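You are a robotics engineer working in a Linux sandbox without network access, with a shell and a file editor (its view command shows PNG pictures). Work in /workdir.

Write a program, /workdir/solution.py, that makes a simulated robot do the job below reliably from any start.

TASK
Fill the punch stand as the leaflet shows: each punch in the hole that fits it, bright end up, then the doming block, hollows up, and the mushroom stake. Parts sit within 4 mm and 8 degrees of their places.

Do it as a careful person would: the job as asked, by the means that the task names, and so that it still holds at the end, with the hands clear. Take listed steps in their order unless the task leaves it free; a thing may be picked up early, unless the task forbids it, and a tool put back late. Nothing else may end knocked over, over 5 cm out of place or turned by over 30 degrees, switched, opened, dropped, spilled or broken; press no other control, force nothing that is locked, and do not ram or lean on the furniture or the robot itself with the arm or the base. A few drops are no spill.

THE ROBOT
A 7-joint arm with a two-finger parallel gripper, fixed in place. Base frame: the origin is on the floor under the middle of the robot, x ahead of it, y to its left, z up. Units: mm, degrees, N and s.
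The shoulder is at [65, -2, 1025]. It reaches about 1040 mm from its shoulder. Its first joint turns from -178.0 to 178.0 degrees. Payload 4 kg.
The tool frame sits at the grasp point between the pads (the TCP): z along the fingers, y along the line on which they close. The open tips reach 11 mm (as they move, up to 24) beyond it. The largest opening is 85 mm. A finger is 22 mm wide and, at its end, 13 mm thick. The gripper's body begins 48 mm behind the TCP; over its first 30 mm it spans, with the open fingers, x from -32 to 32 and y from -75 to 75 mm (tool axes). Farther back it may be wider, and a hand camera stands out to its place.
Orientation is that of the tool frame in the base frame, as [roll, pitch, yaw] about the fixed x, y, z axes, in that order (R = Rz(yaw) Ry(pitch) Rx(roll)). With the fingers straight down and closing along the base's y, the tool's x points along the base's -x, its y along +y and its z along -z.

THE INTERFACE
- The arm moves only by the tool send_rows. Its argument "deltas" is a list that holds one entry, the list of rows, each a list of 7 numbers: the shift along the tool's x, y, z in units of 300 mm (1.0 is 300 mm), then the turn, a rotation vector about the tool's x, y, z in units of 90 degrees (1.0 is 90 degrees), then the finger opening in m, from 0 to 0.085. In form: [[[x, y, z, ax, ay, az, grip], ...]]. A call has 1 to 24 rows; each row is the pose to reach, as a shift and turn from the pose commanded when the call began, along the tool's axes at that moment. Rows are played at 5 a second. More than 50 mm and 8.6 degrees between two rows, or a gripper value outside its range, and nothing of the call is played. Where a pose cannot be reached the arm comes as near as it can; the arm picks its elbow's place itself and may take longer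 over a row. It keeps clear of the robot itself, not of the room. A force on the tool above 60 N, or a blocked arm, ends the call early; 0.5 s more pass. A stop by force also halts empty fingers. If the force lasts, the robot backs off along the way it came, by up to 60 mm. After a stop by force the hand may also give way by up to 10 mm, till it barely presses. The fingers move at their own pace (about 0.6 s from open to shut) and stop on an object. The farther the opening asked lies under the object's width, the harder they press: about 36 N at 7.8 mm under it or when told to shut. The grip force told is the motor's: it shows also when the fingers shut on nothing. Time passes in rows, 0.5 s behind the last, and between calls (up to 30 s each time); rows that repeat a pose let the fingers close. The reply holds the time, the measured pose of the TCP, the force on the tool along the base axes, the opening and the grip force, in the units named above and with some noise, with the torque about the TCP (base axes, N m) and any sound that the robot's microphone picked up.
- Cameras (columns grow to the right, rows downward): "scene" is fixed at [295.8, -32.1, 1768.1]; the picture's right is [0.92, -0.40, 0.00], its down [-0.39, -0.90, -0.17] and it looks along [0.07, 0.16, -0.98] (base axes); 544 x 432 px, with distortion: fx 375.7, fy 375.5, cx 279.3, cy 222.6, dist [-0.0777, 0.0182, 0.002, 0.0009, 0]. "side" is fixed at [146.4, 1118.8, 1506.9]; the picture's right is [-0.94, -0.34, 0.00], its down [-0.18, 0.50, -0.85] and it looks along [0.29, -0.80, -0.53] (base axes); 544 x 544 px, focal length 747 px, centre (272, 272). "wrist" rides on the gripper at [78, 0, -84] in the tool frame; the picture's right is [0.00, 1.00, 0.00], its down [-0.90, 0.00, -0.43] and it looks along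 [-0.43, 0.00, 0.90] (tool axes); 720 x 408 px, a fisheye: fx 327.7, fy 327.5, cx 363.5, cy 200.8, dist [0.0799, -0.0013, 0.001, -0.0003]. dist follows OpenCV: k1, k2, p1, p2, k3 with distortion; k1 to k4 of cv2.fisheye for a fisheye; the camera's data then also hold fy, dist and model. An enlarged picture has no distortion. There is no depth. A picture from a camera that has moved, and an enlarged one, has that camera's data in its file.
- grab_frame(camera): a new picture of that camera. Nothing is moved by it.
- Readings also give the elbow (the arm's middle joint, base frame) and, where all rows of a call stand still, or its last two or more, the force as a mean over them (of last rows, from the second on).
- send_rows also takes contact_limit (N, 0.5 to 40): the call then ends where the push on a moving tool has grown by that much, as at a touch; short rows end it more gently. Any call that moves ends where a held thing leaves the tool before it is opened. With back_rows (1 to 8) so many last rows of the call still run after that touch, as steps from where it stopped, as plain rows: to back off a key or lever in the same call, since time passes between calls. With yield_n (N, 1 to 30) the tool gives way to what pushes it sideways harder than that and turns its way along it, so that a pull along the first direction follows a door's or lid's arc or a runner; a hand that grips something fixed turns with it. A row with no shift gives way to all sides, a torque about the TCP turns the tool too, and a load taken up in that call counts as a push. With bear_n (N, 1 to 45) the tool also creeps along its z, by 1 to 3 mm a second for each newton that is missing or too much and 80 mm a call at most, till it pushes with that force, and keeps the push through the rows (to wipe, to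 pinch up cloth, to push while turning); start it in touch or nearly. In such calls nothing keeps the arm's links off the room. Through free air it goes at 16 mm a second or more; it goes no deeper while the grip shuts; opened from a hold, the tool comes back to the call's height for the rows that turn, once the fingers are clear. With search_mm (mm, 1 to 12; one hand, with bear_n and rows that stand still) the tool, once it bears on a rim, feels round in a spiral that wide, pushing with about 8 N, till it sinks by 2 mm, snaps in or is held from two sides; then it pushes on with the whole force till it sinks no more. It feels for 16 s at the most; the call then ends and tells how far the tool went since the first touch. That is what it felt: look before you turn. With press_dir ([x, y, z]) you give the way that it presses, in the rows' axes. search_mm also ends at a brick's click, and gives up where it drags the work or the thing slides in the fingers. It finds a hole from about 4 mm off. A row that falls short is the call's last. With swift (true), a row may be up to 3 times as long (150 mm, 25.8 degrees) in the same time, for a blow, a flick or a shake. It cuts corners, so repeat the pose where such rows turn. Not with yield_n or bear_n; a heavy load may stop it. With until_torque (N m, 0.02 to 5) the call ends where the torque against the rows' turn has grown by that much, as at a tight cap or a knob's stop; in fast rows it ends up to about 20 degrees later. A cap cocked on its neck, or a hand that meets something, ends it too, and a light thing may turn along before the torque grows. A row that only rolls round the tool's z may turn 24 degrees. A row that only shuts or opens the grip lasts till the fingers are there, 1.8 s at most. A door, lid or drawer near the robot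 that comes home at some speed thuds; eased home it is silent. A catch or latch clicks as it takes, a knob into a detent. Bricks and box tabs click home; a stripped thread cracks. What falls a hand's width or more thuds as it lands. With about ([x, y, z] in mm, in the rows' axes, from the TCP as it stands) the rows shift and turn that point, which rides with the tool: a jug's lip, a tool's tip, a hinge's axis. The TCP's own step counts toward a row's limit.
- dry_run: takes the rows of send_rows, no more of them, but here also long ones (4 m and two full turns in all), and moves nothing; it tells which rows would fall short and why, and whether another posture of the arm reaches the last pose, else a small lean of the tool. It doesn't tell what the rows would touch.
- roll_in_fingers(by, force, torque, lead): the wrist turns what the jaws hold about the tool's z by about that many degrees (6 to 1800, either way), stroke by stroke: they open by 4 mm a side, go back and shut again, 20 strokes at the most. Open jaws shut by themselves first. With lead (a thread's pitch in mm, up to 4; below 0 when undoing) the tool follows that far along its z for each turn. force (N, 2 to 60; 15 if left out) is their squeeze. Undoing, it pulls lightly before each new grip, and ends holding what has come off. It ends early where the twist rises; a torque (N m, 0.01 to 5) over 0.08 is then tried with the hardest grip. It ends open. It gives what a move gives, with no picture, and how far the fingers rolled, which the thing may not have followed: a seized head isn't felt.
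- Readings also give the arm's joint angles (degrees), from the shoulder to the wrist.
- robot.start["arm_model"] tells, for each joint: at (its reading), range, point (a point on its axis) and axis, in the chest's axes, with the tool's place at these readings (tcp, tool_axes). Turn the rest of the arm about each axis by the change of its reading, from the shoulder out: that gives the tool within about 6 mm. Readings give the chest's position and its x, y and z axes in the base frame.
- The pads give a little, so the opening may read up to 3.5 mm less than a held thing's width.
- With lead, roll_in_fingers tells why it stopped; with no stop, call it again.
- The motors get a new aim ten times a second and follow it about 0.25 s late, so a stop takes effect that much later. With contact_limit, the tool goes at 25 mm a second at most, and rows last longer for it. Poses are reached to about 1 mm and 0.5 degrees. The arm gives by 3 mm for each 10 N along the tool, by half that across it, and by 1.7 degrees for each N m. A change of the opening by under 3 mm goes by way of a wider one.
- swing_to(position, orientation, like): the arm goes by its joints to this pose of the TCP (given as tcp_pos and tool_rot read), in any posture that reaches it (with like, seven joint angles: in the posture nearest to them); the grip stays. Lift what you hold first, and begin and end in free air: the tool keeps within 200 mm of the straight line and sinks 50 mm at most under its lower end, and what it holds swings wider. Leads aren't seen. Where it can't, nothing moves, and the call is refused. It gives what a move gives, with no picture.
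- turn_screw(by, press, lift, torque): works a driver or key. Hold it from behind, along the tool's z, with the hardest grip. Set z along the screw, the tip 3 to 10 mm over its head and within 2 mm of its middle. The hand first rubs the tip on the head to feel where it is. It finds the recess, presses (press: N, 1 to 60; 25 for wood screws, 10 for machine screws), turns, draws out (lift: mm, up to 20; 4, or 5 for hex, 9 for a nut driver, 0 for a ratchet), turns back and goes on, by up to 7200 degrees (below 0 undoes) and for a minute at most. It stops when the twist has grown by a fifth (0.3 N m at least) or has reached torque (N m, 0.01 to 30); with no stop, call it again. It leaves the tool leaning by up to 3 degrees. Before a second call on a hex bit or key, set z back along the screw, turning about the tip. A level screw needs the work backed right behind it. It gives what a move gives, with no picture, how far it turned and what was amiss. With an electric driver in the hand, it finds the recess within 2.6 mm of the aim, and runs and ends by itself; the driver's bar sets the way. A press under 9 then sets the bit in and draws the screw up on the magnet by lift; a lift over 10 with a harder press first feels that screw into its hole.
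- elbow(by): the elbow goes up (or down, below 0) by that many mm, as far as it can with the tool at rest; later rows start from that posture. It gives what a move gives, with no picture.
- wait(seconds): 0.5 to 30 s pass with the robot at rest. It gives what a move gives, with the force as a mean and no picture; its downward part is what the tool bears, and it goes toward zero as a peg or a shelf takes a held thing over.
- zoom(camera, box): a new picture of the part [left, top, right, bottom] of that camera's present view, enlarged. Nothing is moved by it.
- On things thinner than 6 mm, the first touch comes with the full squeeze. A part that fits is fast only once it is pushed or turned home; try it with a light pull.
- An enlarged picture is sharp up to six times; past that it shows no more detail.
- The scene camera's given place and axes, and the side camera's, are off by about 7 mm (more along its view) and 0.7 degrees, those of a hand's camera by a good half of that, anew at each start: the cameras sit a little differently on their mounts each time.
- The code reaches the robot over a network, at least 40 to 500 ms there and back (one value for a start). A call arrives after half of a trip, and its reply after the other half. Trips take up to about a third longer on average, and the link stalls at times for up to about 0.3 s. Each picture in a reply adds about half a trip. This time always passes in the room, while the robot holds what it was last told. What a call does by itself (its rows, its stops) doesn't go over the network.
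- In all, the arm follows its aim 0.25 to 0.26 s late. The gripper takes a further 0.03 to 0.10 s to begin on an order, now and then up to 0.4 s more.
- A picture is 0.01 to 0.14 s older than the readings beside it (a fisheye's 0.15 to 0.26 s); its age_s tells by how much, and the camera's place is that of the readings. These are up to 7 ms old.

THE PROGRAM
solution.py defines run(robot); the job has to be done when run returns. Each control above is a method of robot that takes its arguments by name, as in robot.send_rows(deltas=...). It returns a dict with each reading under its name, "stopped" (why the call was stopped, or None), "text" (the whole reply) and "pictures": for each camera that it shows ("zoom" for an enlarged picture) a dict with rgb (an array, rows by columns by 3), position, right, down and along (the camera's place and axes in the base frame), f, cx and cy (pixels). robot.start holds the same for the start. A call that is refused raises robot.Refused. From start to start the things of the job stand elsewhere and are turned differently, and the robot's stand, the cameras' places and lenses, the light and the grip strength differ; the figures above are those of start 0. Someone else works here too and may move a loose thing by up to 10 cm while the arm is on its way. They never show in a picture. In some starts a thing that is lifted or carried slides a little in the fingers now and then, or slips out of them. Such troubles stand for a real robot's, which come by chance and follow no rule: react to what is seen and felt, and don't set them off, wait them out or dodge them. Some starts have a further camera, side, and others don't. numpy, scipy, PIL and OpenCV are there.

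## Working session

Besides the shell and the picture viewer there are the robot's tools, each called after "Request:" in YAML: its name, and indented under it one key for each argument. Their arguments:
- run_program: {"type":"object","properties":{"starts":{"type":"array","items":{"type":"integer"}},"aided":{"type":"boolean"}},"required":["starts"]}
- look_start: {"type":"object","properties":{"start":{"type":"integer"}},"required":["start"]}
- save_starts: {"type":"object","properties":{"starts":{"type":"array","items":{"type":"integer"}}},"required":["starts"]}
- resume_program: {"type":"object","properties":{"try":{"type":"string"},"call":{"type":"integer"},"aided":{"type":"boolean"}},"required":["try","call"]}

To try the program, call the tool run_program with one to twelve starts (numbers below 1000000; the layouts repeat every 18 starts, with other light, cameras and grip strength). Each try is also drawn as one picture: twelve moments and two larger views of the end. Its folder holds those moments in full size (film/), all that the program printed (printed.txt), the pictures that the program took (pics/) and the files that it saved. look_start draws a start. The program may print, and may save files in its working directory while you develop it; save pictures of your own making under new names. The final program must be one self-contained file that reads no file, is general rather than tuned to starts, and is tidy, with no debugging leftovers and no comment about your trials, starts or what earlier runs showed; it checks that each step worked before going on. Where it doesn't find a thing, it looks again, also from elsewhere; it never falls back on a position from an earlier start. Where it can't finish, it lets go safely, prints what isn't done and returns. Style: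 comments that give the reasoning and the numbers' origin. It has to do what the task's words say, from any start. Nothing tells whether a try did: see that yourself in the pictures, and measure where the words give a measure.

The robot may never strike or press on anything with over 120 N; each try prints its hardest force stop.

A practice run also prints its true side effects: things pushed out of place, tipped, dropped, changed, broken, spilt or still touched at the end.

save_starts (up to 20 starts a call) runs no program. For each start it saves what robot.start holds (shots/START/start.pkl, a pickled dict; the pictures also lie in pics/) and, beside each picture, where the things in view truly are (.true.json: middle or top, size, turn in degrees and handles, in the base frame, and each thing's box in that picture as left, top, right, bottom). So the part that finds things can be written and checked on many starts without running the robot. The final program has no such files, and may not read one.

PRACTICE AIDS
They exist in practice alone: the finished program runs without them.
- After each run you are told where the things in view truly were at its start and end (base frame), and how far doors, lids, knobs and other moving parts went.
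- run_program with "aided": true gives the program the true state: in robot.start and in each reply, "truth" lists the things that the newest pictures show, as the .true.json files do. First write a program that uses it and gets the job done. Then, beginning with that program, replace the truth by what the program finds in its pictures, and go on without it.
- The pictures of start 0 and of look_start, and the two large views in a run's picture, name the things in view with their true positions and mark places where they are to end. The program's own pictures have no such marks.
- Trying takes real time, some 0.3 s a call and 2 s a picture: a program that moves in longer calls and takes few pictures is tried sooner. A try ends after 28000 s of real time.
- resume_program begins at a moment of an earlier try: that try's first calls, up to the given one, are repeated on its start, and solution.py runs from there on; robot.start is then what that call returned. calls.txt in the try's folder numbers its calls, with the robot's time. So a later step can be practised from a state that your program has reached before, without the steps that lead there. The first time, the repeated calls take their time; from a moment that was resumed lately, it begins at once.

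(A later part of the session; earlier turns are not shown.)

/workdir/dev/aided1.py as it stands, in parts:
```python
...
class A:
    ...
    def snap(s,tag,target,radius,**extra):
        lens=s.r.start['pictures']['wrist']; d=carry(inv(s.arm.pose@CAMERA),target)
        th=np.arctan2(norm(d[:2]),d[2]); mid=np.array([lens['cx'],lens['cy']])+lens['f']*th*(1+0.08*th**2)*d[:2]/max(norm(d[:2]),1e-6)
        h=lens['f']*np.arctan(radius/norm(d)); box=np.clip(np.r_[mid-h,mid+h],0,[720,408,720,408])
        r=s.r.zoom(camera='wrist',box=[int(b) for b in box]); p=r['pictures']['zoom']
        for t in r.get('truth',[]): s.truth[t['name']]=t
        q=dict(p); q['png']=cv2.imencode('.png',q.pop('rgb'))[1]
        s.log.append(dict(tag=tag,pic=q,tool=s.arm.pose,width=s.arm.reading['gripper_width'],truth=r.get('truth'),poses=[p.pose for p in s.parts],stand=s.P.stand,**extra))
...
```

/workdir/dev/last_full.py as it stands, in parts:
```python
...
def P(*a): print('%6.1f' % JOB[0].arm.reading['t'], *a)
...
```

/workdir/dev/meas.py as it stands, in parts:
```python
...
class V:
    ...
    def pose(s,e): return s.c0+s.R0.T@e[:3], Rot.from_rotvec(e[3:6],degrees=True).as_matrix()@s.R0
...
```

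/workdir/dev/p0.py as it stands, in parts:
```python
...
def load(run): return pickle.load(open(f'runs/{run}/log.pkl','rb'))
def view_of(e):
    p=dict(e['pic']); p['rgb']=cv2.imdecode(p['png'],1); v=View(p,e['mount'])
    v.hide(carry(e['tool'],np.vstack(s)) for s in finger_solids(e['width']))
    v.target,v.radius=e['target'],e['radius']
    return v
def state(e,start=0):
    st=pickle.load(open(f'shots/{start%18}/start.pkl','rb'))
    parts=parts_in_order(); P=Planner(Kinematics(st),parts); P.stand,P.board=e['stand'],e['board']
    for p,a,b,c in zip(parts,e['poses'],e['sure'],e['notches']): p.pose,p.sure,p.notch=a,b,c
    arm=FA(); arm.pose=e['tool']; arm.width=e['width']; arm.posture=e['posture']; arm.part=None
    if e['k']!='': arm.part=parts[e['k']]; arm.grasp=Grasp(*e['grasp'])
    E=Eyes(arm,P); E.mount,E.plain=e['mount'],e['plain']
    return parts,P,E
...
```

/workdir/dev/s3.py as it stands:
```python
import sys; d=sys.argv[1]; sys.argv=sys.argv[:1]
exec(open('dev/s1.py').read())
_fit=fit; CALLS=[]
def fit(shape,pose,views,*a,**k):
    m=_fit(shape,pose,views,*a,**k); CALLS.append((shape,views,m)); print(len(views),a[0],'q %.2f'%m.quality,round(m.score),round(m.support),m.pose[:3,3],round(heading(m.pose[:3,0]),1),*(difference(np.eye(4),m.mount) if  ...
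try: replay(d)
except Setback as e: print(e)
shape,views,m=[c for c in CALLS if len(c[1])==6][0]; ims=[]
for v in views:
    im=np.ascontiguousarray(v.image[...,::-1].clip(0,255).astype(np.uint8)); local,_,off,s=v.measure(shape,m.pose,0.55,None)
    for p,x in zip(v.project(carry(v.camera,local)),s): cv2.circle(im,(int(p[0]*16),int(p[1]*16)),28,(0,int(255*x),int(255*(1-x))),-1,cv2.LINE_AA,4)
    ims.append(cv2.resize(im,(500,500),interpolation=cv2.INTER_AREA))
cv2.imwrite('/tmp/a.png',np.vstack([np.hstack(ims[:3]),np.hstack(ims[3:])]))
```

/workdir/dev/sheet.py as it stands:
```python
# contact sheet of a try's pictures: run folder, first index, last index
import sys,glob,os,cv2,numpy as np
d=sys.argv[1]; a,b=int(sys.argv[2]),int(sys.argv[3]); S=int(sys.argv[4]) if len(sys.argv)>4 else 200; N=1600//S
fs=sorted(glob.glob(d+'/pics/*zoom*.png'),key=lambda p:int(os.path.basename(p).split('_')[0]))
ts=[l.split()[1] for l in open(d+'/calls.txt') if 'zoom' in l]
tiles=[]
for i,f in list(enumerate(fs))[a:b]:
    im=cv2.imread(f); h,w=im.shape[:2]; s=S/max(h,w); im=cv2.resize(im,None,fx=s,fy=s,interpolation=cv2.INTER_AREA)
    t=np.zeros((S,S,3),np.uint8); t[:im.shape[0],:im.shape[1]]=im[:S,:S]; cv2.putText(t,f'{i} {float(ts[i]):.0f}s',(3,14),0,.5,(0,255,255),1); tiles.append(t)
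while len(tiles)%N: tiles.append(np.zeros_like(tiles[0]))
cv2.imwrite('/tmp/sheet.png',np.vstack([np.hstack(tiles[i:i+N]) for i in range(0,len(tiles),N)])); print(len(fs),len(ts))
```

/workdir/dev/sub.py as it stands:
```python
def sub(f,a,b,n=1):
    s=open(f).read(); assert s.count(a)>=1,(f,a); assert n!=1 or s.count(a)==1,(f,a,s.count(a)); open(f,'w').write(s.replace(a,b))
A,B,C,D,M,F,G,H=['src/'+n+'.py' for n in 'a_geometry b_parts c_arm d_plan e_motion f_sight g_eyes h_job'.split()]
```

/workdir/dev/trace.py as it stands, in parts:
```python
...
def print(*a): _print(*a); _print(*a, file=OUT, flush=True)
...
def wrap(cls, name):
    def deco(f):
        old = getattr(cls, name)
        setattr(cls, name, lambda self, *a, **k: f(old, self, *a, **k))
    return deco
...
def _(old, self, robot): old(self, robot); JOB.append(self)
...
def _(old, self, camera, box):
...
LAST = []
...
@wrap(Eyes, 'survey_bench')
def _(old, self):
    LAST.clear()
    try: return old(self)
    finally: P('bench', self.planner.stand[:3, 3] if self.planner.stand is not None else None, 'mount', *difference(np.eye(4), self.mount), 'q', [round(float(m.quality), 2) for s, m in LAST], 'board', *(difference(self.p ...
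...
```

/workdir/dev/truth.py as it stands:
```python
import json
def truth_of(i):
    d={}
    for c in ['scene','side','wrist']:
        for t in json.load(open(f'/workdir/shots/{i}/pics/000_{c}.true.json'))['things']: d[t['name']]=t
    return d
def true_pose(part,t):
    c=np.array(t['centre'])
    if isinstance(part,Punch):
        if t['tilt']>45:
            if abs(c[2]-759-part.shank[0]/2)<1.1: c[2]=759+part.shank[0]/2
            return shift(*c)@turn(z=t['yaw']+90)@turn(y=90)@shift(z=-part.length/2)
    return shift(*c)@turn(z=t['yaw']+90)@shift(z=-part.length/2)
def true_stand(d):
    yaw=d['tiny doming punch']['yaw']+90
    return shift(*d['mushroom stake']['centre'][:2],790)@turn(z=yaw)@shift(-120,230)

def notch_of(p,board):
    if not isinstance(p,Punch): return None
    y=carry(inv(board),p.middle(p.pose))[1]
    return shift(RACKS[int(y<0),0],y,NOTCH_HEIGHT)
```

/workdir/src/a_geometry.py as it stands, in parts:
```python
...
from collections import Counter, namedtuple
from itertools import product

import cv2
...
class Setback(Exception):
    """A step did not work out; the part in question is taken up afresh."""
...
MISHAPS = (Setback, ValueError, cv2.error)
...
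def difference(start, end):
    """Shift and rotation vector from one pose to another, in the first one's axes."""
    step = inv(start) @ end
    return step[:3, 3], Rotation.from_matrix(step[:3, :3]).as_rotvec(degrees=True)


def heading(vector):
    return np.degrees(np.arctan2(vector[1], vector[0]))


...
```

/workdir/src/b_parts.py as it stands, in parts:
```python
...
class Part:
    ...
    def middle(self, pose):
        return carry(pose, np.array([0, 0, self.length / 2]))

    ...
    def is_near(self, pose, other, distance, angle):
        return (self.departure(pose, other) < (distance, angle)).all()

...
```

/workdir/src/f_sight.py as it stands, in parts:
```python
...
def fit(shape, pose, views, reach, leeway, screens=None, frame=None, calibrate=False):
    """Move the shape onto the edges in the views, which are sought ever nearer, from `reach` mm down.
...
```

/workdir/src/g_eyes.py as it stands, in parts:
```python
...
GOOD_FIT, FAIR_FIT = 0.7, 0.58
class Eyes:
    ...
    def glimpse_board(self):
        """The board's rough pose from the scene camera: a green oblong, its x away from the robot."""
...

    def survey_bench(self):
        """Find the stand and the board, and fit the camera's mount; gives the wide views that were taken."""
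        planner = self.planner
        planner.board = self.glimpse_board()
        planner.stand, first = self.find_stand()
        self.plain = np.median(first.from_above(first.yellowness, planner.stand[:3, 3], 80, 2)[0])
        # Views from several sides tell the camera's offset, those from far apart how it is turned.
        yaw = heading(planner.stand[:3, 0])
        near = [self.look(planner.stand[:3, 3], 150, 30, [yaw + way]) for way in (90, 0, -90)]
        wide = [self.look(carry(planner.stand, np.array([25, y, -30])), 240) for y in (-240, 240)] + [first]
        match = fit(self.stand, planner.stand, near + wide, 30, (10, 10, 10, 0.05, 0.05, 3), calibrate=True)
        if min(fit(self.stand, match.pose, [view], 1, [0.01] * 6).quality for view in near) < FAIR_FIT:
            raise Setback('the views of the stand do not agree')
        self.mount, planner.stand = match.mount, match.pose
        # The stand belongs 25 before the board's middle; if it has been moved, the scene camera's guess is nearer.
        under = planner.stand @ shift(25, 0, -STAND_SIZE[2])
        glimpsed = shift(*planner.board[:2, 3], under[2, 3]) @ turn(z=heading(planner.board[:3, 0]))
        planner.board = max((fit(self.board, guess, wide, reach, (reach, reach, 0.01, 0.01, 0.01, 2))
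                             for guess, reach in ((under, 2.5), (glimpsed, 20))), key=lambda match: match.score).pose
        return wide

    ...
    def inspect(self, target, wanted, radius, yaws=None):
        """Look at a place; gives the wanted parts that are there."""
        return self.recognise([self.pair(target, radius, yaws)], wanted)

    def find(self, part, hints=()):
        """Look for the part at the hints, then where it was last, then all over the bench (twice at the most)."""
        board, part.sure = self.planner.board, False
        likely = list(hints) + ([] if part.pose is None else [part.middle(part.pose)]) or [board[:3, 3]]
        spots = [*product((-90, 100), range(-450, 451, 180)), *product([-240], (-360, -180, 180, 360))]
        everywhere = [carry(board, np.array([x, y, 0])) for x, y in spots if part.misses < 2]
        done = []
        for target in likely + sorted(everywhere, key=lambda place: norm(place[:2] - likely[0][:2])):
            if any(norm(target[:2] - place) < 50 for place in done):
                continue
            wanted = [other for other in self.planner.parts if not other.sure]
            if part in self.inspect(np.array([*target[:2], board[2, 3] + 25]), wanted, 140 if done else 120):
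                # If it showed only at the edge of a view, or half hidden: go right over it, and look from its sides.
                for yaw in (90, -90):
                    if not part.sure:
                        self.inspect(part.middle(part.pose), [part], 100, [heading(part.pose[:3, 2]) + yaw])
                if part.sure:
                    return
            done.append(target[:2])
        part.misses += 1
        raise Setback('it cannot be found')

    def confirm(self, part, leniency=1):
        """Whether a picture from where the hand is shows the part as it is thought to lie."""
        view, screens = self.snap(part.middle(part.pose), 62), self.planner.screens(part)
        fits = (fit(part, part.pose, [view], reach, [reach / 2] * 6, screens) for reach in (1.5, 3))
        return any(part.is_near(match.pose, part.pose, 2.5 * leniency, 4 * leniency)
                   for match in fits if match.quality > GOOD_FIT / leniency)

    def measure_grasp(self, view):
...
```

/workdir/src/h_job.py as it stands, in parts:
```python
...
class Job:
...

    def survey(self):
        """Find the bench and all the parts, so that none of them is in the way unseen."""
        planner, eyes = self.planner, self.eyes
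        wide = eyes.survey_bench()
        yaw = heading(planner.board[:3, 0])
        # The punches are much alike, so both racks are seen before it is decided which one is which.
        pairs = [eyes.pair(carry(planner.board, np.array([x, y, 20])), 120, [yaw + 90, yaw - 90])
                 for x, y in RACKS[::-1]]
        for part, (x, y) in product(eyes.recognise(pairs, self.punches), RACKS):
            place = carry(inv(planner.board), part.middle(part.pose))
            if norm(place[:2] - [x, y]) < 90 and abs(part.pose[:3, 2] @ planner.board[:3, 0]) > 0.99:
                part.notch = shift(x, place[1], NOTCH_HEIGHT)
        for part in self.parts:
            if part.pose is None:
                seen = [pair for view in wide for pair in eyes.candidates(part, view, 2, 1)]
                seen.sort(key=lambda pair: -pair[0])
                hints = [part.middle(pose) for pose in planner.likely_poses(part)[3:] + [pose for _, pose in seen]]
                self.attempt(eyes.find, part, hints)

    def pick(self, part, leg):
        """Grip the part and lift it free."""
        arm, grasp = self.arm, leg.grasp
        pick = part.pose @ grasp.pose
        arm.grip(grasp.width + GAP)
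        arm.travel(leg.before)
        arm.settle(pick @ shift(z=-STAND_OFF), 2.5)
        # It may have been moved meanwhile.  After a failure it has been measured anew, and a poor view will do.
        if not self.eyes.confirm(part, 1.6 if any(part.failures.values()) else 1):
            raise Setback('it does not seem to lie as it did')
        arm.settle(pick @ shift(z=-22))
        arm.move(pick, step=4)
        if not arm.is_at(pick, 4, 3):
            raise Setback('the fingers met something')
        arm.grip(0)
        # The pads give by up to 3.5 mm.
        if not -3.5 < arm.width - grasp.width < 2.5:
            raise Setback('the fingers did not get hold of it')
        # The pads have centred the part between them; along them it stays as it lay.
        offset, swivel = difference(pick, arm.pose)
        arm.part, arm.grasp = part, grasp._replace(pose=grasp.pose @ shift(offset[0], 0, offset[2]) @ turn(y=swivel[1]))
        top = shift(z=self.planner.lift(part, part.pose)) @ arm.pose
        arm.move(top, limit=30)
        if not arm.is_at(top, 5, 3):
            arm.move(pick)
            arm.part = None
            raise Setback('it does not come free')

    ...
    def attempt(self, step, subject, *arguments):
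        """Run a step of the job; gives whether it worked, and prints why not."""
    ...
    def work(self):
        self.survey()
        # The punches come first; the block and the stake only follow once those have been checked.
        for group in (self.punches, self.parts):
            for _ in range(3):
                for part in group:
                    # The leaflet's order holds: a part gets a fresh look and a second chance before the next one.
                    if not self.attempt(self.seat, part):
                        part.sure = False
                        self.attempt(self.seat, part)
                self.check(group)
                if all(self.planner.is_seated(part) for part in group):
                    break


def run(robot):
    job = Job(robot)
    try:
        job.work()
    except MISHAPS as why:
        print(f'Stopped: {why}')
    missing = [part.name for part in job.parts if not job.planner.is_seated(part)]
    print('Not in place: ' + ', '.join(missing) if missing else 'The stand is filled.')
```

View /tmp/a.png

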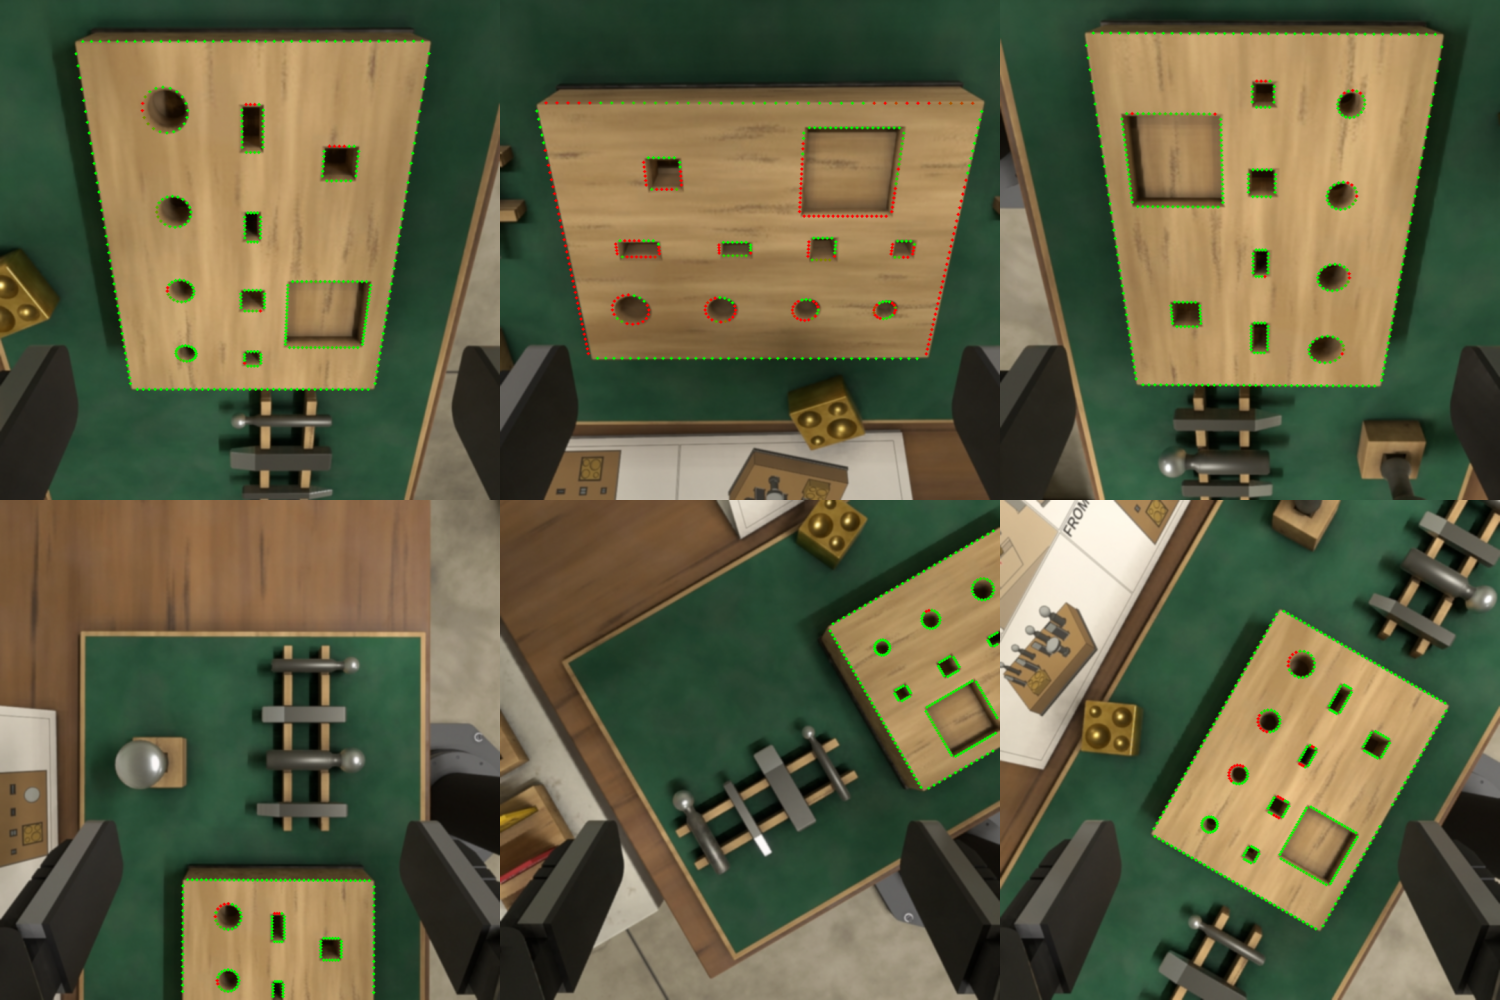

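View /tmp/ends.png

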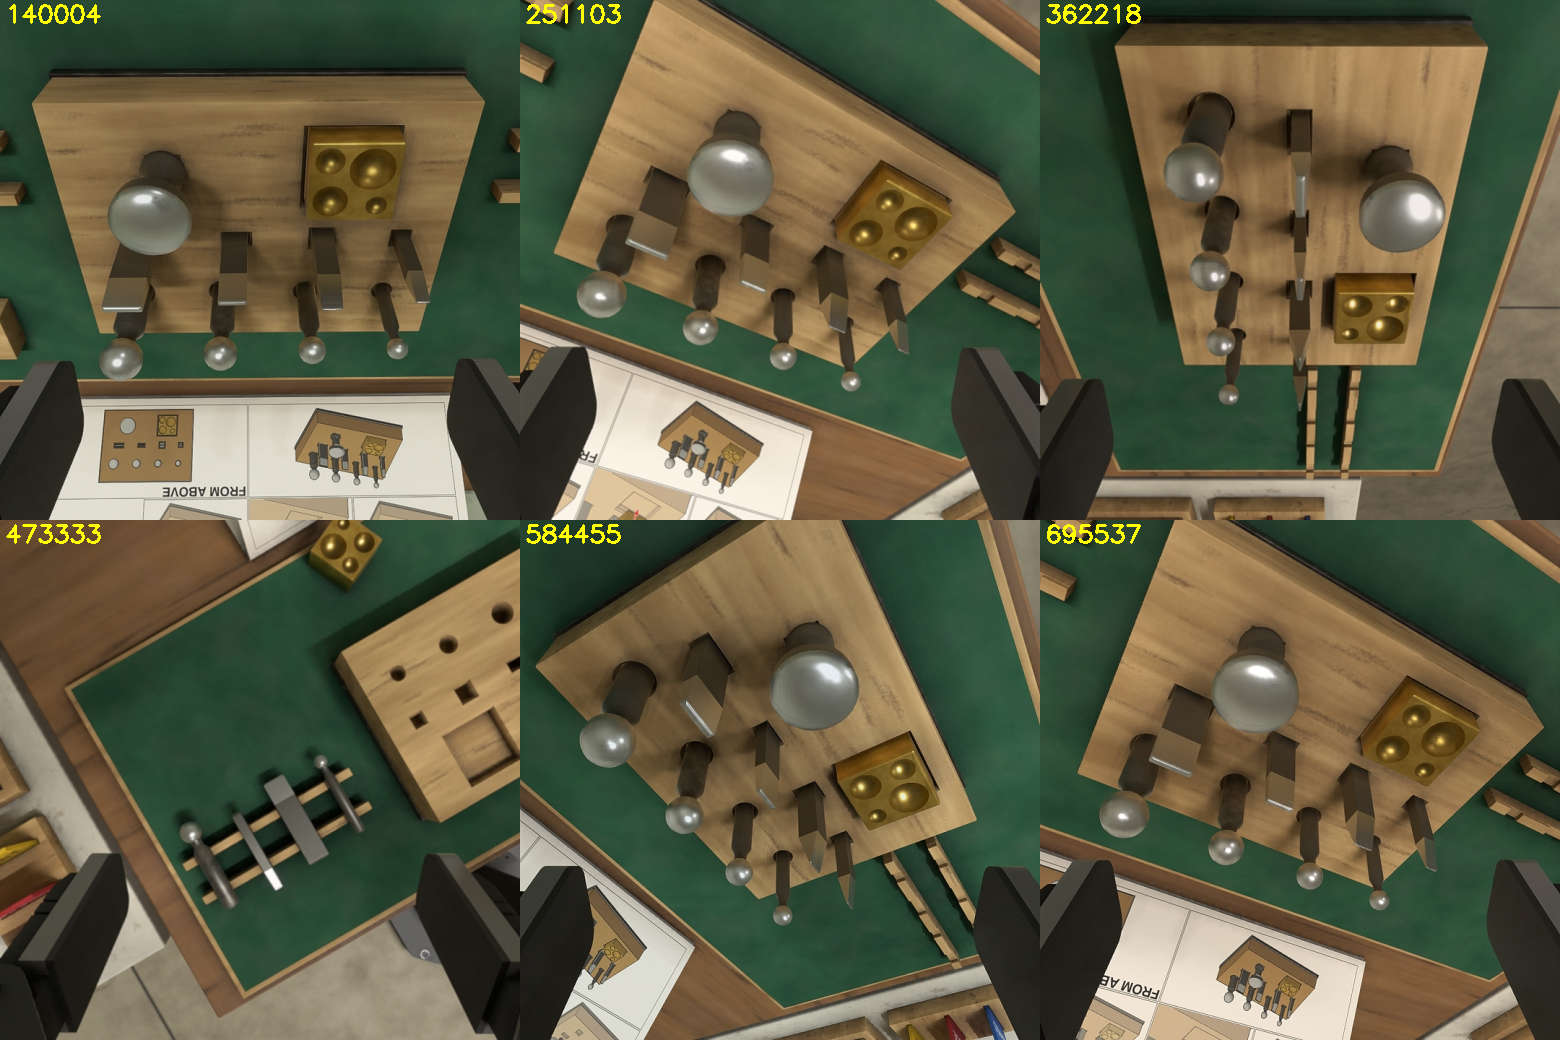

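```bash
cd /workdir && export OMP_NUM_THREADS=1 OPENBLAS_NUM_THREADS=1 && ls runs/*/log.pkl | wc -l; ls -d runs/*/pics | tr '\n' ' '; cat > dev/s4.py <<'E'
exec(open('dev/p0.py').read())
for f in sorted(glob.glob('runs/01[012]*/log.pkl')):
    run=f.split('/')[1]; L=load(run); e=L[8]; parts,P,E=state(e); out=[]
    for x in L[1:7]:
        v=view_of(dict(x,mount=e['mount'])); q0=fit(E.stand,P.stand,[v],1,[.01]*6).quality
        m=fit(E.stand,P.stand,[v],3,(2,2,2,.1,.1,.3)); out.append('%.2f>%.2f %.1f'%(q0,m.quality,norm(difference(P.stand,m.pose)[0])))
    print(run,' | '.join(out))
E
python3 dev/s4.py; python3 dev/sheet.py runs/015_start251103 24 80
```

```text
22
runs/015_start140004/pics runs/015_start251103/pics runs/015_start362218/pics runs/015_start473333/pics runs/015_start584455/pics runs/015_start695537/pics 010_start37 0.90>0.90 0.1 | 0.92>0.92 0.3 | 0.82>0.82 0.2 | 0.93>0.93 0.3 | 0.86>0.93 0.4 | 0.96>0.95 0.1
010_start38 0.92>0.92 0.2 | 0.94>0.94 0.0 | 0.83>0.83 0.2 | 0.94>0.94 0.3 | 0.87>0.96 0.7 | 0.97>0.97 0.5
010_start41 0.91>0.91 0.1 | 0.92>0.92 0.3 | 0.84>0.84 0.3 | 0.91>0.93 0.4 | 0.84>0.95 0.9 | 0.95>0.95 0.4
010_start46 0.93>0.93 0.2 | 0.94>0.94 0.2 | 0.86>0.86 0.3 | 0.94>0.94 0.2 | 0.97>0.97 0.3 | 0.90>0.97 0.7
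010_start49 0.90>0.91 0.1 | 0.91>0.91 0.1 | 0.84>0.84 0.3 | 0.93>0.94 0.4 | 0.88>0.90 0.4 | 0.95>0.96 0.2
010_start50 0.94>0.95 0.4 | 0.93>0.93 0.2 | 0.85>0.85 0.4 | 0.92>0.92 0.3 | 0.94>0.96 0.7 | 0.92>0.92 0.4
011_start49 0.90>0.90 0.2 | 0.91>0.91 0.1 | 0.82>0.83 0.3 | 0.92>0.92 0.3 | 0.90>0.91 0.2 | 0.95>0.96 0.7
011_start54 0.92>0.92 0.1 | 0.94>0.94 0.3 | 0.84>0.85 0.4 | 0.95>0.95 0.3 | 0.80>0.84 0.6 | 0.97>0.97 0.0
011_start57 0.94>0.94 0.1 | 0.94>0.94 0.2 | 0.84>0.85 0.3 | 0.96>0.96 0.1 | 0.96>0.96 0.6 | 0.91>0.97 0.6
011_start58 0.93>0.94 0.2 | 0.95>0.95 0.3 | 0.87>0.87 0.2 | 0.95>0.97 0.7 | 0.95>0.96 0.5 | 0.98>0.98 0.6
011_start61 0.95>0.95 0.3 | 0.94>0.94 0.4 | 0.86>0.87 0.5 | 0.97>0.96 0.5 | 0.96>0.97 0.5 | 0.96>0.97 0.8
011_start62 0.93>0.92 0.3 | 0.94>0.94 0.3 | 0.86>0.86 0.2 | 0.95>0.95 0.3 | 0.86>0.96 0.6 | 0.97>0.97 0.3
012_start57 0.95>0.95 0.1 | 0.95>0.95 0.2 | 0.85>0.85 0.2 | 0.96>0.96 0.1 | 0.96>0.96 0.6 | 0.90>0.97 0.6
012_start58 0.93>0.93 0.3 | 0.95>0.94 0.3 | 0.87>0.86 0.1 | 0.96>0.96 0.4 | 0.95>0.97 0.7 | 0.98>0.98 0.5
012_start67 0.92>0.92 0.2 | 0.93>0.93 0.2 | 0.86>0.86 0.4 | 0.93>0.93 0.1 | 0.90>0.94 0.3 | 0.96>0.96 0.6
012_start71 0.93>0.93 0.4 | 0.93>0.93 0.1 | 0.83>0.83 0.1 | 0.93>0.93 0.3 | 0.96>0.96 0.7 | 0.93>0.96 0.3
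012_start72 0.93>0.94 0.4 | 0.95>0.95 0.1 | 0.85>0.85 0.2 | 0.96>0.96 0.5 | 0.96>0.97 0.7 | 0.98>0.98 1.1
012_start77 0.93>0.93 0.1 | 0.94>0.94 0.1 | 0.84>0.84 0.1 | 0.95>0.95 0.2 | 0.91>0.96 0.5 | 0.97>0.97 0.5
72 72
```

View /tmp/sheet.png

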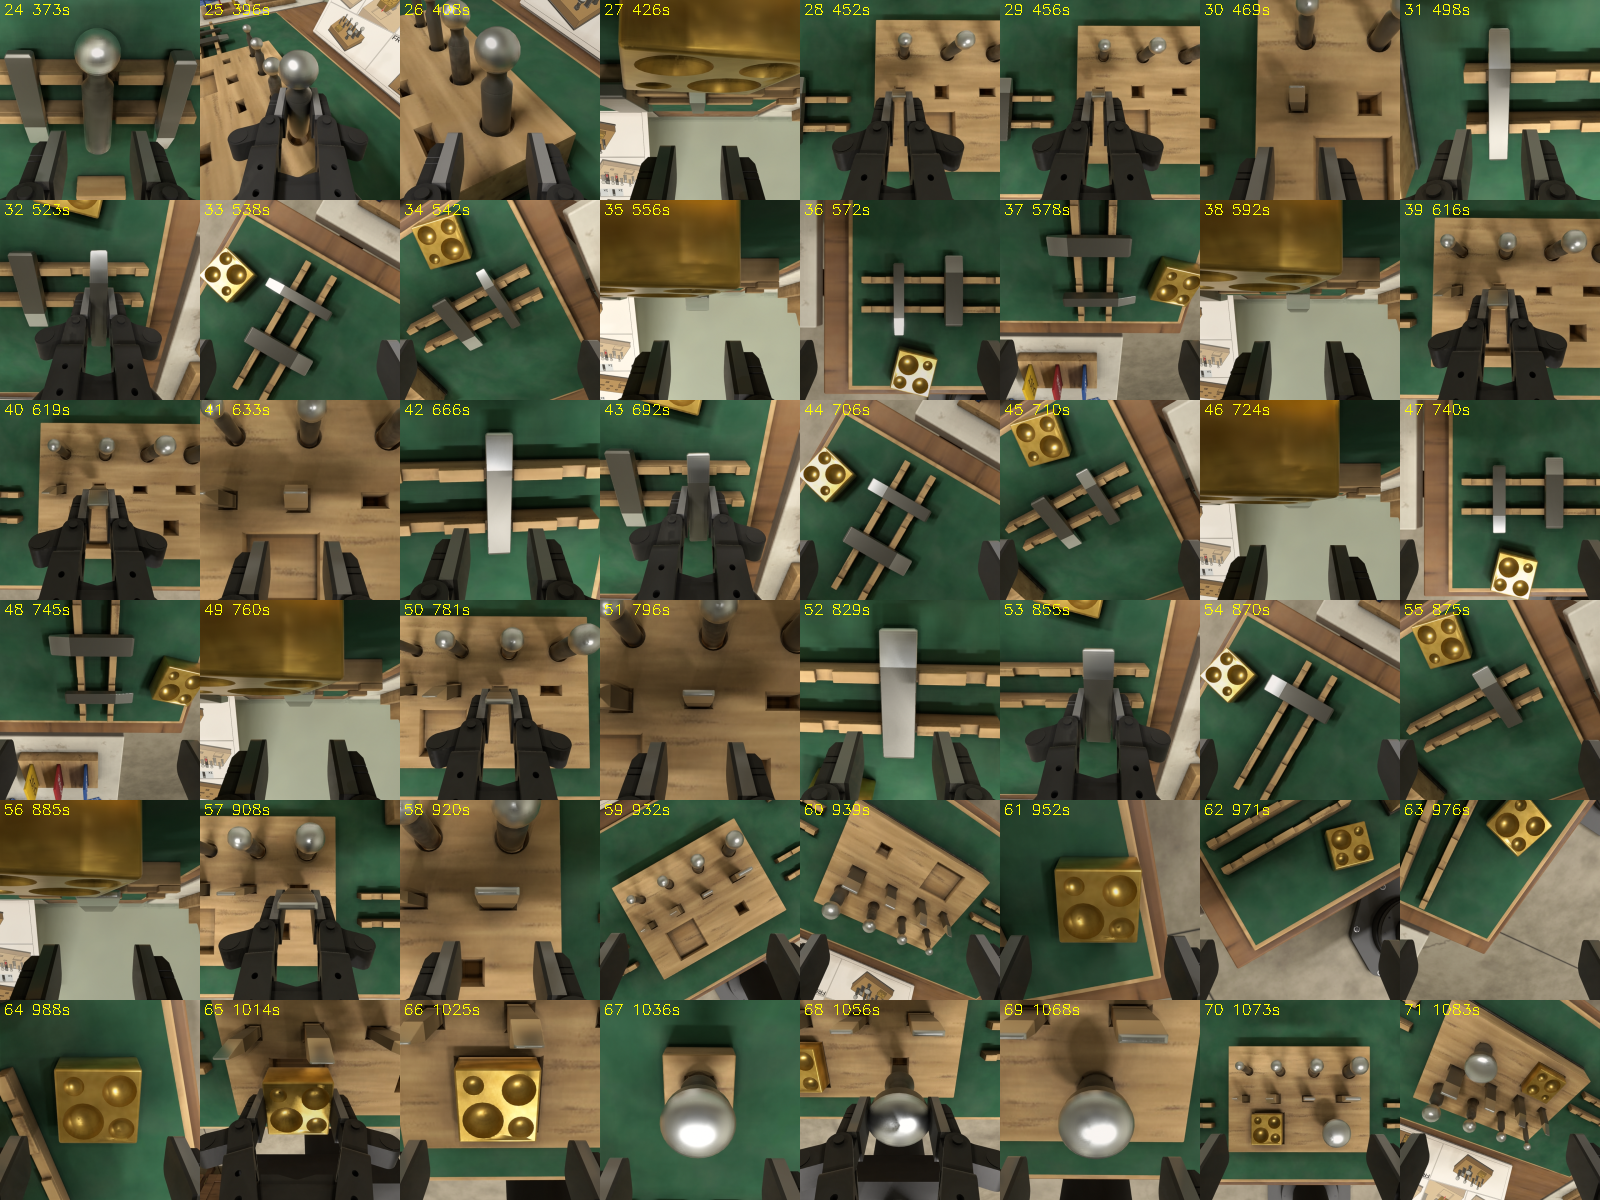

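```bash
cd /workdir && export OMP_NUM_THREADS=1 OPENBLAS_NUM_THREADS=1 && cp -r src bak/src_b && python3 - <<'E'
exec(open('dev/sub.py').read())
sub(A,"from itertools import product\n","from contextlib import suppress\nfrom itertools import product\n")
sub(G,'''    def survey_bench(self):
        """Find the stand and the board, and fit the camera's mount; gives the wide views that were taken."""
        planner = self.planner
        planner.board = self.glimpse_board()
''','''    def survey_bench(self, swivel):
        """Find the stand and the board, and fit the camera's mount; gives the wide views that were taken.

        The near views are taken from three sides of the stand, turned on by `swivel`.
        """
        planner, self.mount = self.planner, np.eye(4)
        planner.board = self.glimpse_board()
''')
sub(G,"""        yaw = heading(planner.stand[:3, 0])
        near =""","""        yaw = heading(planner.stand[:3, 0]) + swivel
        near =""")
sub(G,'''        if min(fit(self.stand, match.pose, [view], 1, [0.01] * 6).quality for view in near) < FAIR_FIT:
            raise Setback('the views of the stand do not agree')
''','''        # The arm's poses are good to about 1 mm, so a view may be off by that much; twice that is a fault.
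        for view in near:
            alone = fit(self.stand, match.pose, [view], 3, (2, 2, 2, 0.1, 0.1, 0.3))
            if alone.quality < FAIR_FIT or norm(difference(match.pose, alone.pose)[0]) > 2:
                raise Setback('the views of the stand do not agree')
''')
sub(G,'''            wanted = [other for other in self.planner.parts if not other.sure]
            if part in self.inspect(np.array([*target[:2], board[2, 3] + 25]), wanted, 140 if done else 120):
                # If it showed only at the edge of a view, or half hidden: go right over it, and look from its sides.
                for yaw in (90, -90):
                    if not part.sure:
                        self.inspect(part.middle(part.pose), [part], 100, [heading(part.pose[:3, 2]) + yaw])
                if part.sure:
                    return
            done.append(target[:2])
        part.misses += 1
        raise Setback('it cannot be found')
''','''            with suppress(*MISHAPS):    # a place that the arm cannot look at is passed over
                self.search(part, np.array([*target[:2], board[2, 3] + 25]), 140 if done else 120)
            if part.sure:
                return
            done.append(target[:2])
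        part.misses += 1
        raise Setback('it cannot be found')
''')
sub(G,'''    def find(self, part, hints=()):
''','''    def search(self, part, target, radius):
        """Look for the part at one place, and for all others whose places are in doubt."""
        if part in self.inspect(target, [other for other in self.planner.parts if not other.sure], radius):
            # If it showed only at the edge of a view, or half hidden: go right over it, and look from its sides.
            for yaw in (90, -90):
                if not part.sure:
                    self.inspect(part.middle(part.pose), [part], 100, [heading(part.pose[:3, 2]) + yaw])

    def find(self, part, hints=()):
''')
sub(G,'''    def confirm(self, part, leniency=1):
        """Whether a picture from where the hand is shows the part as it is thought to lie."""
        view, screens = self.snap(part.middle(part.pose), 62), self.planner.screens(part)
        fits = (fit(part, part.pose, [view], reach, [reach / 2] * 6, screens) for reach in (1.5, 3))
        return any(part.is_near(match.pose, part.pose, 2.5 * leniency, 4 * leniency)
                   for match in fits if match.quality > GOOD_FIT / leniency)
''','''    def confirm(self, part, lenient=False):
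        """Whether a picture from where the hand is shows the part as it is thought to lie.

        If `lenient`, a poor fit will do, and so will a part that is all but hidden by its neighbours.
        """
        view, screens = self.snap(part.middle(part.pose), 62), self.planner.screens(part)
        fits = [fit(part, part.pose, [view], reach, [reach / 2] * 6, screens) for reach in (1.5, 3)]
        slack = 1.6 if lenient else 1
        return lenient and fits[0].count < 20 or any(part.is_near(match.pose, part.pose, 2.5 * slack, 4 * slack)
                                                     for match in fits if match.quality > GOOD_FIT / slack)
''')
sub(H,"self.eyes.confirm(part, 1.6 if any(part.failures.values()) else 1)","self.eyes.confirm(part, any(part.failures.values()))")
sub(H,"    def survey(self):","    def survey(self, swivel):")
sub(H,"wide = eyes.survey_bench()","wide = eyes.survey_bench(swivel)")
sub(H,'''        self.survey()
''','''        # A survey that fails is repeated from other sides.
        if not any(self.attempt(self.survey, swivel) for swivel in (0, 25, -25, 45)):
            return
''')
sub(H,'''    try:
        job.work()
    except MISHAPS as why:
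        print(f'Stopped: {why}')
''','''    job.work()
''')
for f,a,b in (('dev/s1.py','survey_bench()','survey_bench(0)'),('dev/trace.py',"def _(old, self):\n    LAST.clear()\n    try: return old(self)","def _(old, self, sw):\n    LAST.clear()\n    try: return old(self, sw)")):
    s=open(f).read(); assert a in s; open(f,'w').write(s.replace(a,b))
E
python3 dev/s3.py keep/015_start473333 | tail -5; sed -n '/def check/,$p' src/h_job.py
```

```text
1 3 q 0.93 219 385 [527.4 102.  789.7] 0.0
1 3 q 0.84 183 349 [527.5 103.  790.2] 0.5
1 3 q 0.93 219 385 [527.4 101.9 790.2] 0.0
3 2.5 q 0.79 293 194 [552.4 102.1 745.1] 0.2
3 20 q 0.49 65 114 [560.6 102.  745.1] 0.2
    def check(self, parts):
        """Look over the stand once more: a later carry may have upset what was seated."""
        seated = [part for part in parts if self.planner.is_seated(part)]
        for part in seated:
            part.sure = False
        self.attempt(self.eyes.inspect, carry(self.planner.stand, np.array([0, 0, 25])), seated, 150)
        # Where this overview leaves a doubt, a closer look decides.
        for part in seated:
            if not self.planner.is_seated(part):
                self.attempt(self.eyes.find, part)

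    def attempt(self, step, subject, *arguments):
        """Run a step of the job; gives whether it worked, and prints why not."""
        try:
            step(subject, *arguments)
            return True
        except MISHAPS as why:
            print(f'{subject.name}: {why}' if isinstance(subject, Part) else why)
            return False

    def work(self):
        # A survey that fails is repeated from other sides.
        if not any(self.attempt(self.survey, swivel) for swivel in (0, 25, -25, 45)):
            return
        # The punches come first; the block and the stake only follow once those have been checked.
        for group in (self.punches, self.parts):
            for _ in range(3):
                for part in group:
                    # The leaflet's order holds: a part gets a fresh look and a second chance before the next one.
                    if not self.attempt(self.seat, part):
                        part.sure = False
                        self.attempt(self.seat, part)
                self.check(group)
                if all(self.planner.is_seated(part) for part in group):
                    break


def run(robot):
    job = Job(robot)
    job.work()
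    missing = [part.name for part in job.parts if not job.planner.is_seated(part)]
    print('Not in place: ' + ', '.join(missing) if missing else 'The stand is filled.')
```

```bash
cd /workdir && cat src/*.py > bak/final_c.py && awk 'length>120 {print FNR": "length}' bak/final_c.py; cat src/*.py dev/trace.py > solution.py && cat >> solution.py <<'E'
@wrap(Eyes, 'survey_bench')
def _(old, self, sw):
    r = old(self, sw)
    if sw == 0: raise Setback('forced failure of the first survey')
    return r
E
python3 -c "import ast;ast.parse(open('/workdir/solution.py').read())"
```

```text
(no output)
```

Request:
run_program:
  starts: [473333,251103]
  aided: true

```text
start 473333: the program ran to its end; ended at 1083 s after 493 calls; force stops 0; side effects: none; picture: runs/016_start473333/film.png
truly, at the start (base frame, mm): medium doming punch middle [507.0, 428.0, 767.0], turned -90.0 degrees; narrow liner middle [494.0, 381.0, 763.0], turned 90.0 degrees; broad planisher middle [502.0, 333.0, 763.0], turned -90.0 degrees; tiny doming punch middle [503.0, 284.0, 764.0], turned -90.0 degrees; wide liner middle [502.0, -81.0, 765.0], turned -90.0 degrees; big doming punch middle [489.0, -131.0, 769.0], turned 90.0 degrees; slim planisher middle [500.0, -177.0, 762.0], turned -90.0 degrees; small doming punch middle [489.0, -226.0, 765.0], turned 90.0 degrees; doming block middle [707.0, 159.0, 758.0], turned -156.0 degrees; mushroom stake middle [647.0, -128.0, 791.0], turned -90.0 degrees
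truly, at the end (base frame, mm): medium doming punch middle [574.0, 77.0, 810.0], turned 1.0 degrees; narrow liner middle [528.0, 192.0, 806.0], turned -90.0 degrees; broad planisher middle [529.0, 27.0, 809.0], turned -90.0 degrees; tiny doming punch middle [574.0, 187.0, 806.0], turned -139.0 degrees; wide liner middle [527.0, 142.0, 809.0], turned -90.0 degrees; big doming punch middle [574.0, 17.0, 813.0], turned -21.0 degrees; slim planisher middle [528.0, 87.0, 806.0], turned -90.0 degrees; small doming punch middle [574.0, 135.0, 808.0], turned -41.0 degrees; doming block middle [478.0, 154.0, 793.0], turned -90.0 degrees; mushroom stake middle [477.0, 47.0, 806.0], turned -90.0 degrees; punch stand middle [527.0, 102.0, 767.0], turned -90.0 degrees; green work board middle [552.0, 102.0, 749.0], turned -90.0 degrees; leaflet middle [859.0, 29.0, 863.0], turned -89.0 degrees
forced failure of the first survey
The stand is filled.

start 251103: the program ran to its end; ended at 1144 s after 528 calls; force stops 0; side effects: none; picture: runs/016_start251103/film.png
truly, at the start (base frame, mm): medium doming punch middle [457.0, 377.0, 767.0], turned -90.0 degrees; narrow liner middle [445.0, 331.0, 763.0], turned 90.0 degrees; broad planisher middle [452.0, 283.0, 763.0], turned -90.0 degrees; tiny doming punch middle [453.0, 234.0, 764.0], turned -90.0 degrees; wide liner middle [452.0, -131.0, 765.0], turned -90.0 degrees; big doming punch middle [439.0, -181.0, 769.0], turned 90.0 degrees; slim planisher middle [449.0, -227.0, 762.0], turned -90.0 degrees; small doming punch middle [439.0, -276.0, 765.0], turned 90.0 degrees; doming block middle [348.0, 334.0, 758.0], turned 166.0 degrees; mushroom stake middle [597.0, -178.0, 791.0], turned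 -90.0 degrees; punch stand middle [477.0, 52.0, 767.0], turned -90.0 degrees; green work board middle [502.0, 52.0, 749.0], turned -90.0 degrees; leaflet middle [819.0, 32.0, 863.0], turned -92.0 degrees
truly, at the end (base frame, mm): medium doming punch middle [524.0, 27.0, 810.0], turned 1.0 degrees; narrow liner middle [478.0, 142.0, 806.0], turned -90.0 degrees; broad planisher middle [478.0, -24.0, 809.0], turned -90.0 degrees; tiny doming punch middle [524.0, 137.0, 806.0], turned -139.0 degrees; wide liner middle [477.0, 92.0, 809.0], turned -90.0 degrees; big doming punch middle [524.0, -33.0, 813.0], turned -41.0 degrees; slim planisher middle [477.0, 38.0, 806.0], turned -90.0 degrees; small doming punch middle [525.0, 84.0, 808.0], turned -21.0 degrees; doming block middle [427.0, 105.0, 793.0], turned -90.0 degrees; mushroom stake middle [428.0, -3.0, 806.0], turned -89.0 degrees; punch stand middle [477.0, 52.0, 767.0], turned -90.0 degrees; green work board middle [502.0, 52.0, 749.0], turned -90.0 degrees
forced failure of the first survey
wide liner: it does not seem to lie as it did
slim planisher: it does not seem to lie as it did
The stand is filled.
```

```bash
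cd /workdir && cp bak/final_c.py solution.py; for d in runs/016_*; do echo $d; grep -E 'bench|FINAL|NO|!|Trace|Error' $d/trace.txt | cut -c1-170; done
```

```text
runs/016_start251103
  68.7 bench [477.1  52.1 789.8] mount [ 1.9  0.3 -3.6] [-0.1  0.1 -0.2] q [0.91, 0.45, 0.23, 0.27, 0.92, 0.94, 0.86, 0.95, 0.78, 0.78] board [ 24.8   0.1 -45. ] [ 0.  -0
 114.3 bench [477.2  52.  789.6] mount [ 0.5 -0.1 -3.2] [-0.2  0.3 -0.2] q [0.93, 0.45, 0.27, 0.28, 0.9, 0.89, 0.84, 0.87, 0.78, 0.78] board [ 24.9   0.1 -45. ] [-0.  -0.
 628.9   confirm #45 NO 0.62 8 [-0.4  0.3 -0. ] [-0.  -0.1  0.1] err [ 0.5  0.  -0.1] tilt 90 yaw 89.0
 798.5   confirm #56 NO 0.52 6 [ 0.5  0.4 -0. ] [-0.1  0.2 -0. ] err [0.4 0.6 0.1] tilt 90 yaw 90.0
FINAL tiny doming punch [-0.3 -0.3 -0.1] tilt 0 yaw -49
FINAL small doming punch [ 0.7 -0.   0.4] tilt 0 yaw 69
FINAL medium doming punch [-0.4  0.1  0.4] tilt 0 yaw 91
FINAL big doming punch [-0.4  0.4  0.4] tilt 0 yaw 49
FINAL narrow liner [ 0.8 -0.3 -0.2] tilt 0 yaw 0
FINAL wide liner [-0.2  0.3  0.4] tilt 0 yaw 0
FINAL slim planisher [-0.2  0.6 -0.1] tilt 0 yaw 0
FINAL broad planisher [ 0.8 -0.7  0.4] tilt 0 yaw 0
FINAL doming block [-0.4  0.8  0.6] tilt 0 yaw 0
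FINAL mushroom stake [0.6 0.3 0.2] tilt 0 yaw 1
runs/016_start473333
  56.8 bench [527.5 102.  790.4] mount [-2.1  0.6  6.7] [ 0.1 -0.2 -0.1] q [0.44, 0.91, 0.26, 0.22, 0.91, 0.93, 0.85, 0.93, 0.79, 0.48] board [ 24.9   0.2 -45. ] [ 0.  -0
 108.5 bench [527.7 101.7 789.3] mount [-2.8  0.2  7.7] [ 0.2 -0.1 -0.1] q [0.44, 0.9, 0.26, 0.22, 0.88, 0.92, 0.84, 0.86, 0.78, 0.46] board [ 24.8   0.3 -45. ] [0.  0.  
FINAL tiny doming punch [-0.7 -0.   0.3] tilt 0 yaw -49
FINAL small doming punch [-0.8  1.3  0.8] tilt 0 yaw 49
FINAL medium doming punch [-0.8  0.4  0.7] tilt 0 yaw 91
FINAL big doming punch [-0.9  0.7  0.7] tilt 0 yaw 69
FINAL narrow liner [0.4 0.  0.3] tilt 0 yaw 0
FINAL wide liner [-0.6  0.6  0.7] tilt 0 yaw 0
FINAL slim planisher [ 0.3 -0.1  0.2] tilt 0 yaw 0
FINAL broad planisher [1.3 0.6 0.6] tilt 0 yaw 0
FINAL doming block [0.2 0.2 1. ] tilt 0 yaw 0
FINAL mushroom stake [-0.9  0.6  0.4] tilt 0 yaw 0
```

```bash
cd /workdir && md5sum solution.py bak/final_c.py; paste <(sed -n 5,16p keep/015_start473333/calls.txt) <(sed -n 5,16p runs/016_start473333/calls.txt); python3 - <<'E'
import glob,json,os
for d in ('keep/015_start473333','runs/016_start473333'):
    fs=sorted(glob.glob(d+'/pics/*zoom*.json'),key=lambda p:int(os.path.basename(p).split('_')[0]))
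    for f in fs[2:5]: j=json.load(open(f)); print(f[-14:],j['position'],j['right'],j['age_s'])
E
```

```text
c70be8c79a89be474aceed5ef7d3d31d  solution.py
c70be8c79a89be474aceed5ef7d3d31d  bak/final_c.py
5 10.2 s swing_to	5 9.8 s swing_to
6 11.6 s wait	6 11.3 s wait
7 12.0 s zoom	7 11.6 s zoom
8 16.3 s swing_to	8 15.9 s swing_to
9 20.4 s swing_to	9 20.0 s swing_to
10 24.5 s swing_to	10 24.1 s swing_to
11 28.6 s swing_to	11 28.2 s swing_to
12 29.9 s wait	12 29.6 s wait
13 30.3 s zoom	13 30.0 s zoom
14 34.0 s swing_to	14 33.7 s swing_to
15 37.4 s swing_to	15 37.0 s swing_to
16 38.8 s wait	16 38.4 s wait
/009_zoom.json [525.3, -55.2, 1068.0] [-1.0, -0.0009, 0.0026] 0.172
/017_zoom.json [368.3, 100.4, 1067.9] [-0.003, 1.0, 0.0019] 0.178
/022_zoom.json [523.8, 256.7, 1067.8] [1.0, 0.0048, -0.0011] 0.154
/008_zoom.json [524.8, -55.3, 1068.2] [-1.0, -0.0003, 0.0002] 0.156
/017_zoom.json [368.6, 101.6, 1067.8] [0.0048, 1.0, -0.0005] 0.165
/022_zoom.json [523.9, 256.6, 1068.3] [1.0, 0.0025, 0.0003] 0.161
```

```bash
python3 -c "print([n%18 for n in (706109,717234,728343,739451,750558,761667,772774,783885,794996,806104,817214,828319)])"
```

```text
[5, 6, 9, 11, 12, 15, 16, 3, 8, 10, 14, 13]
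```

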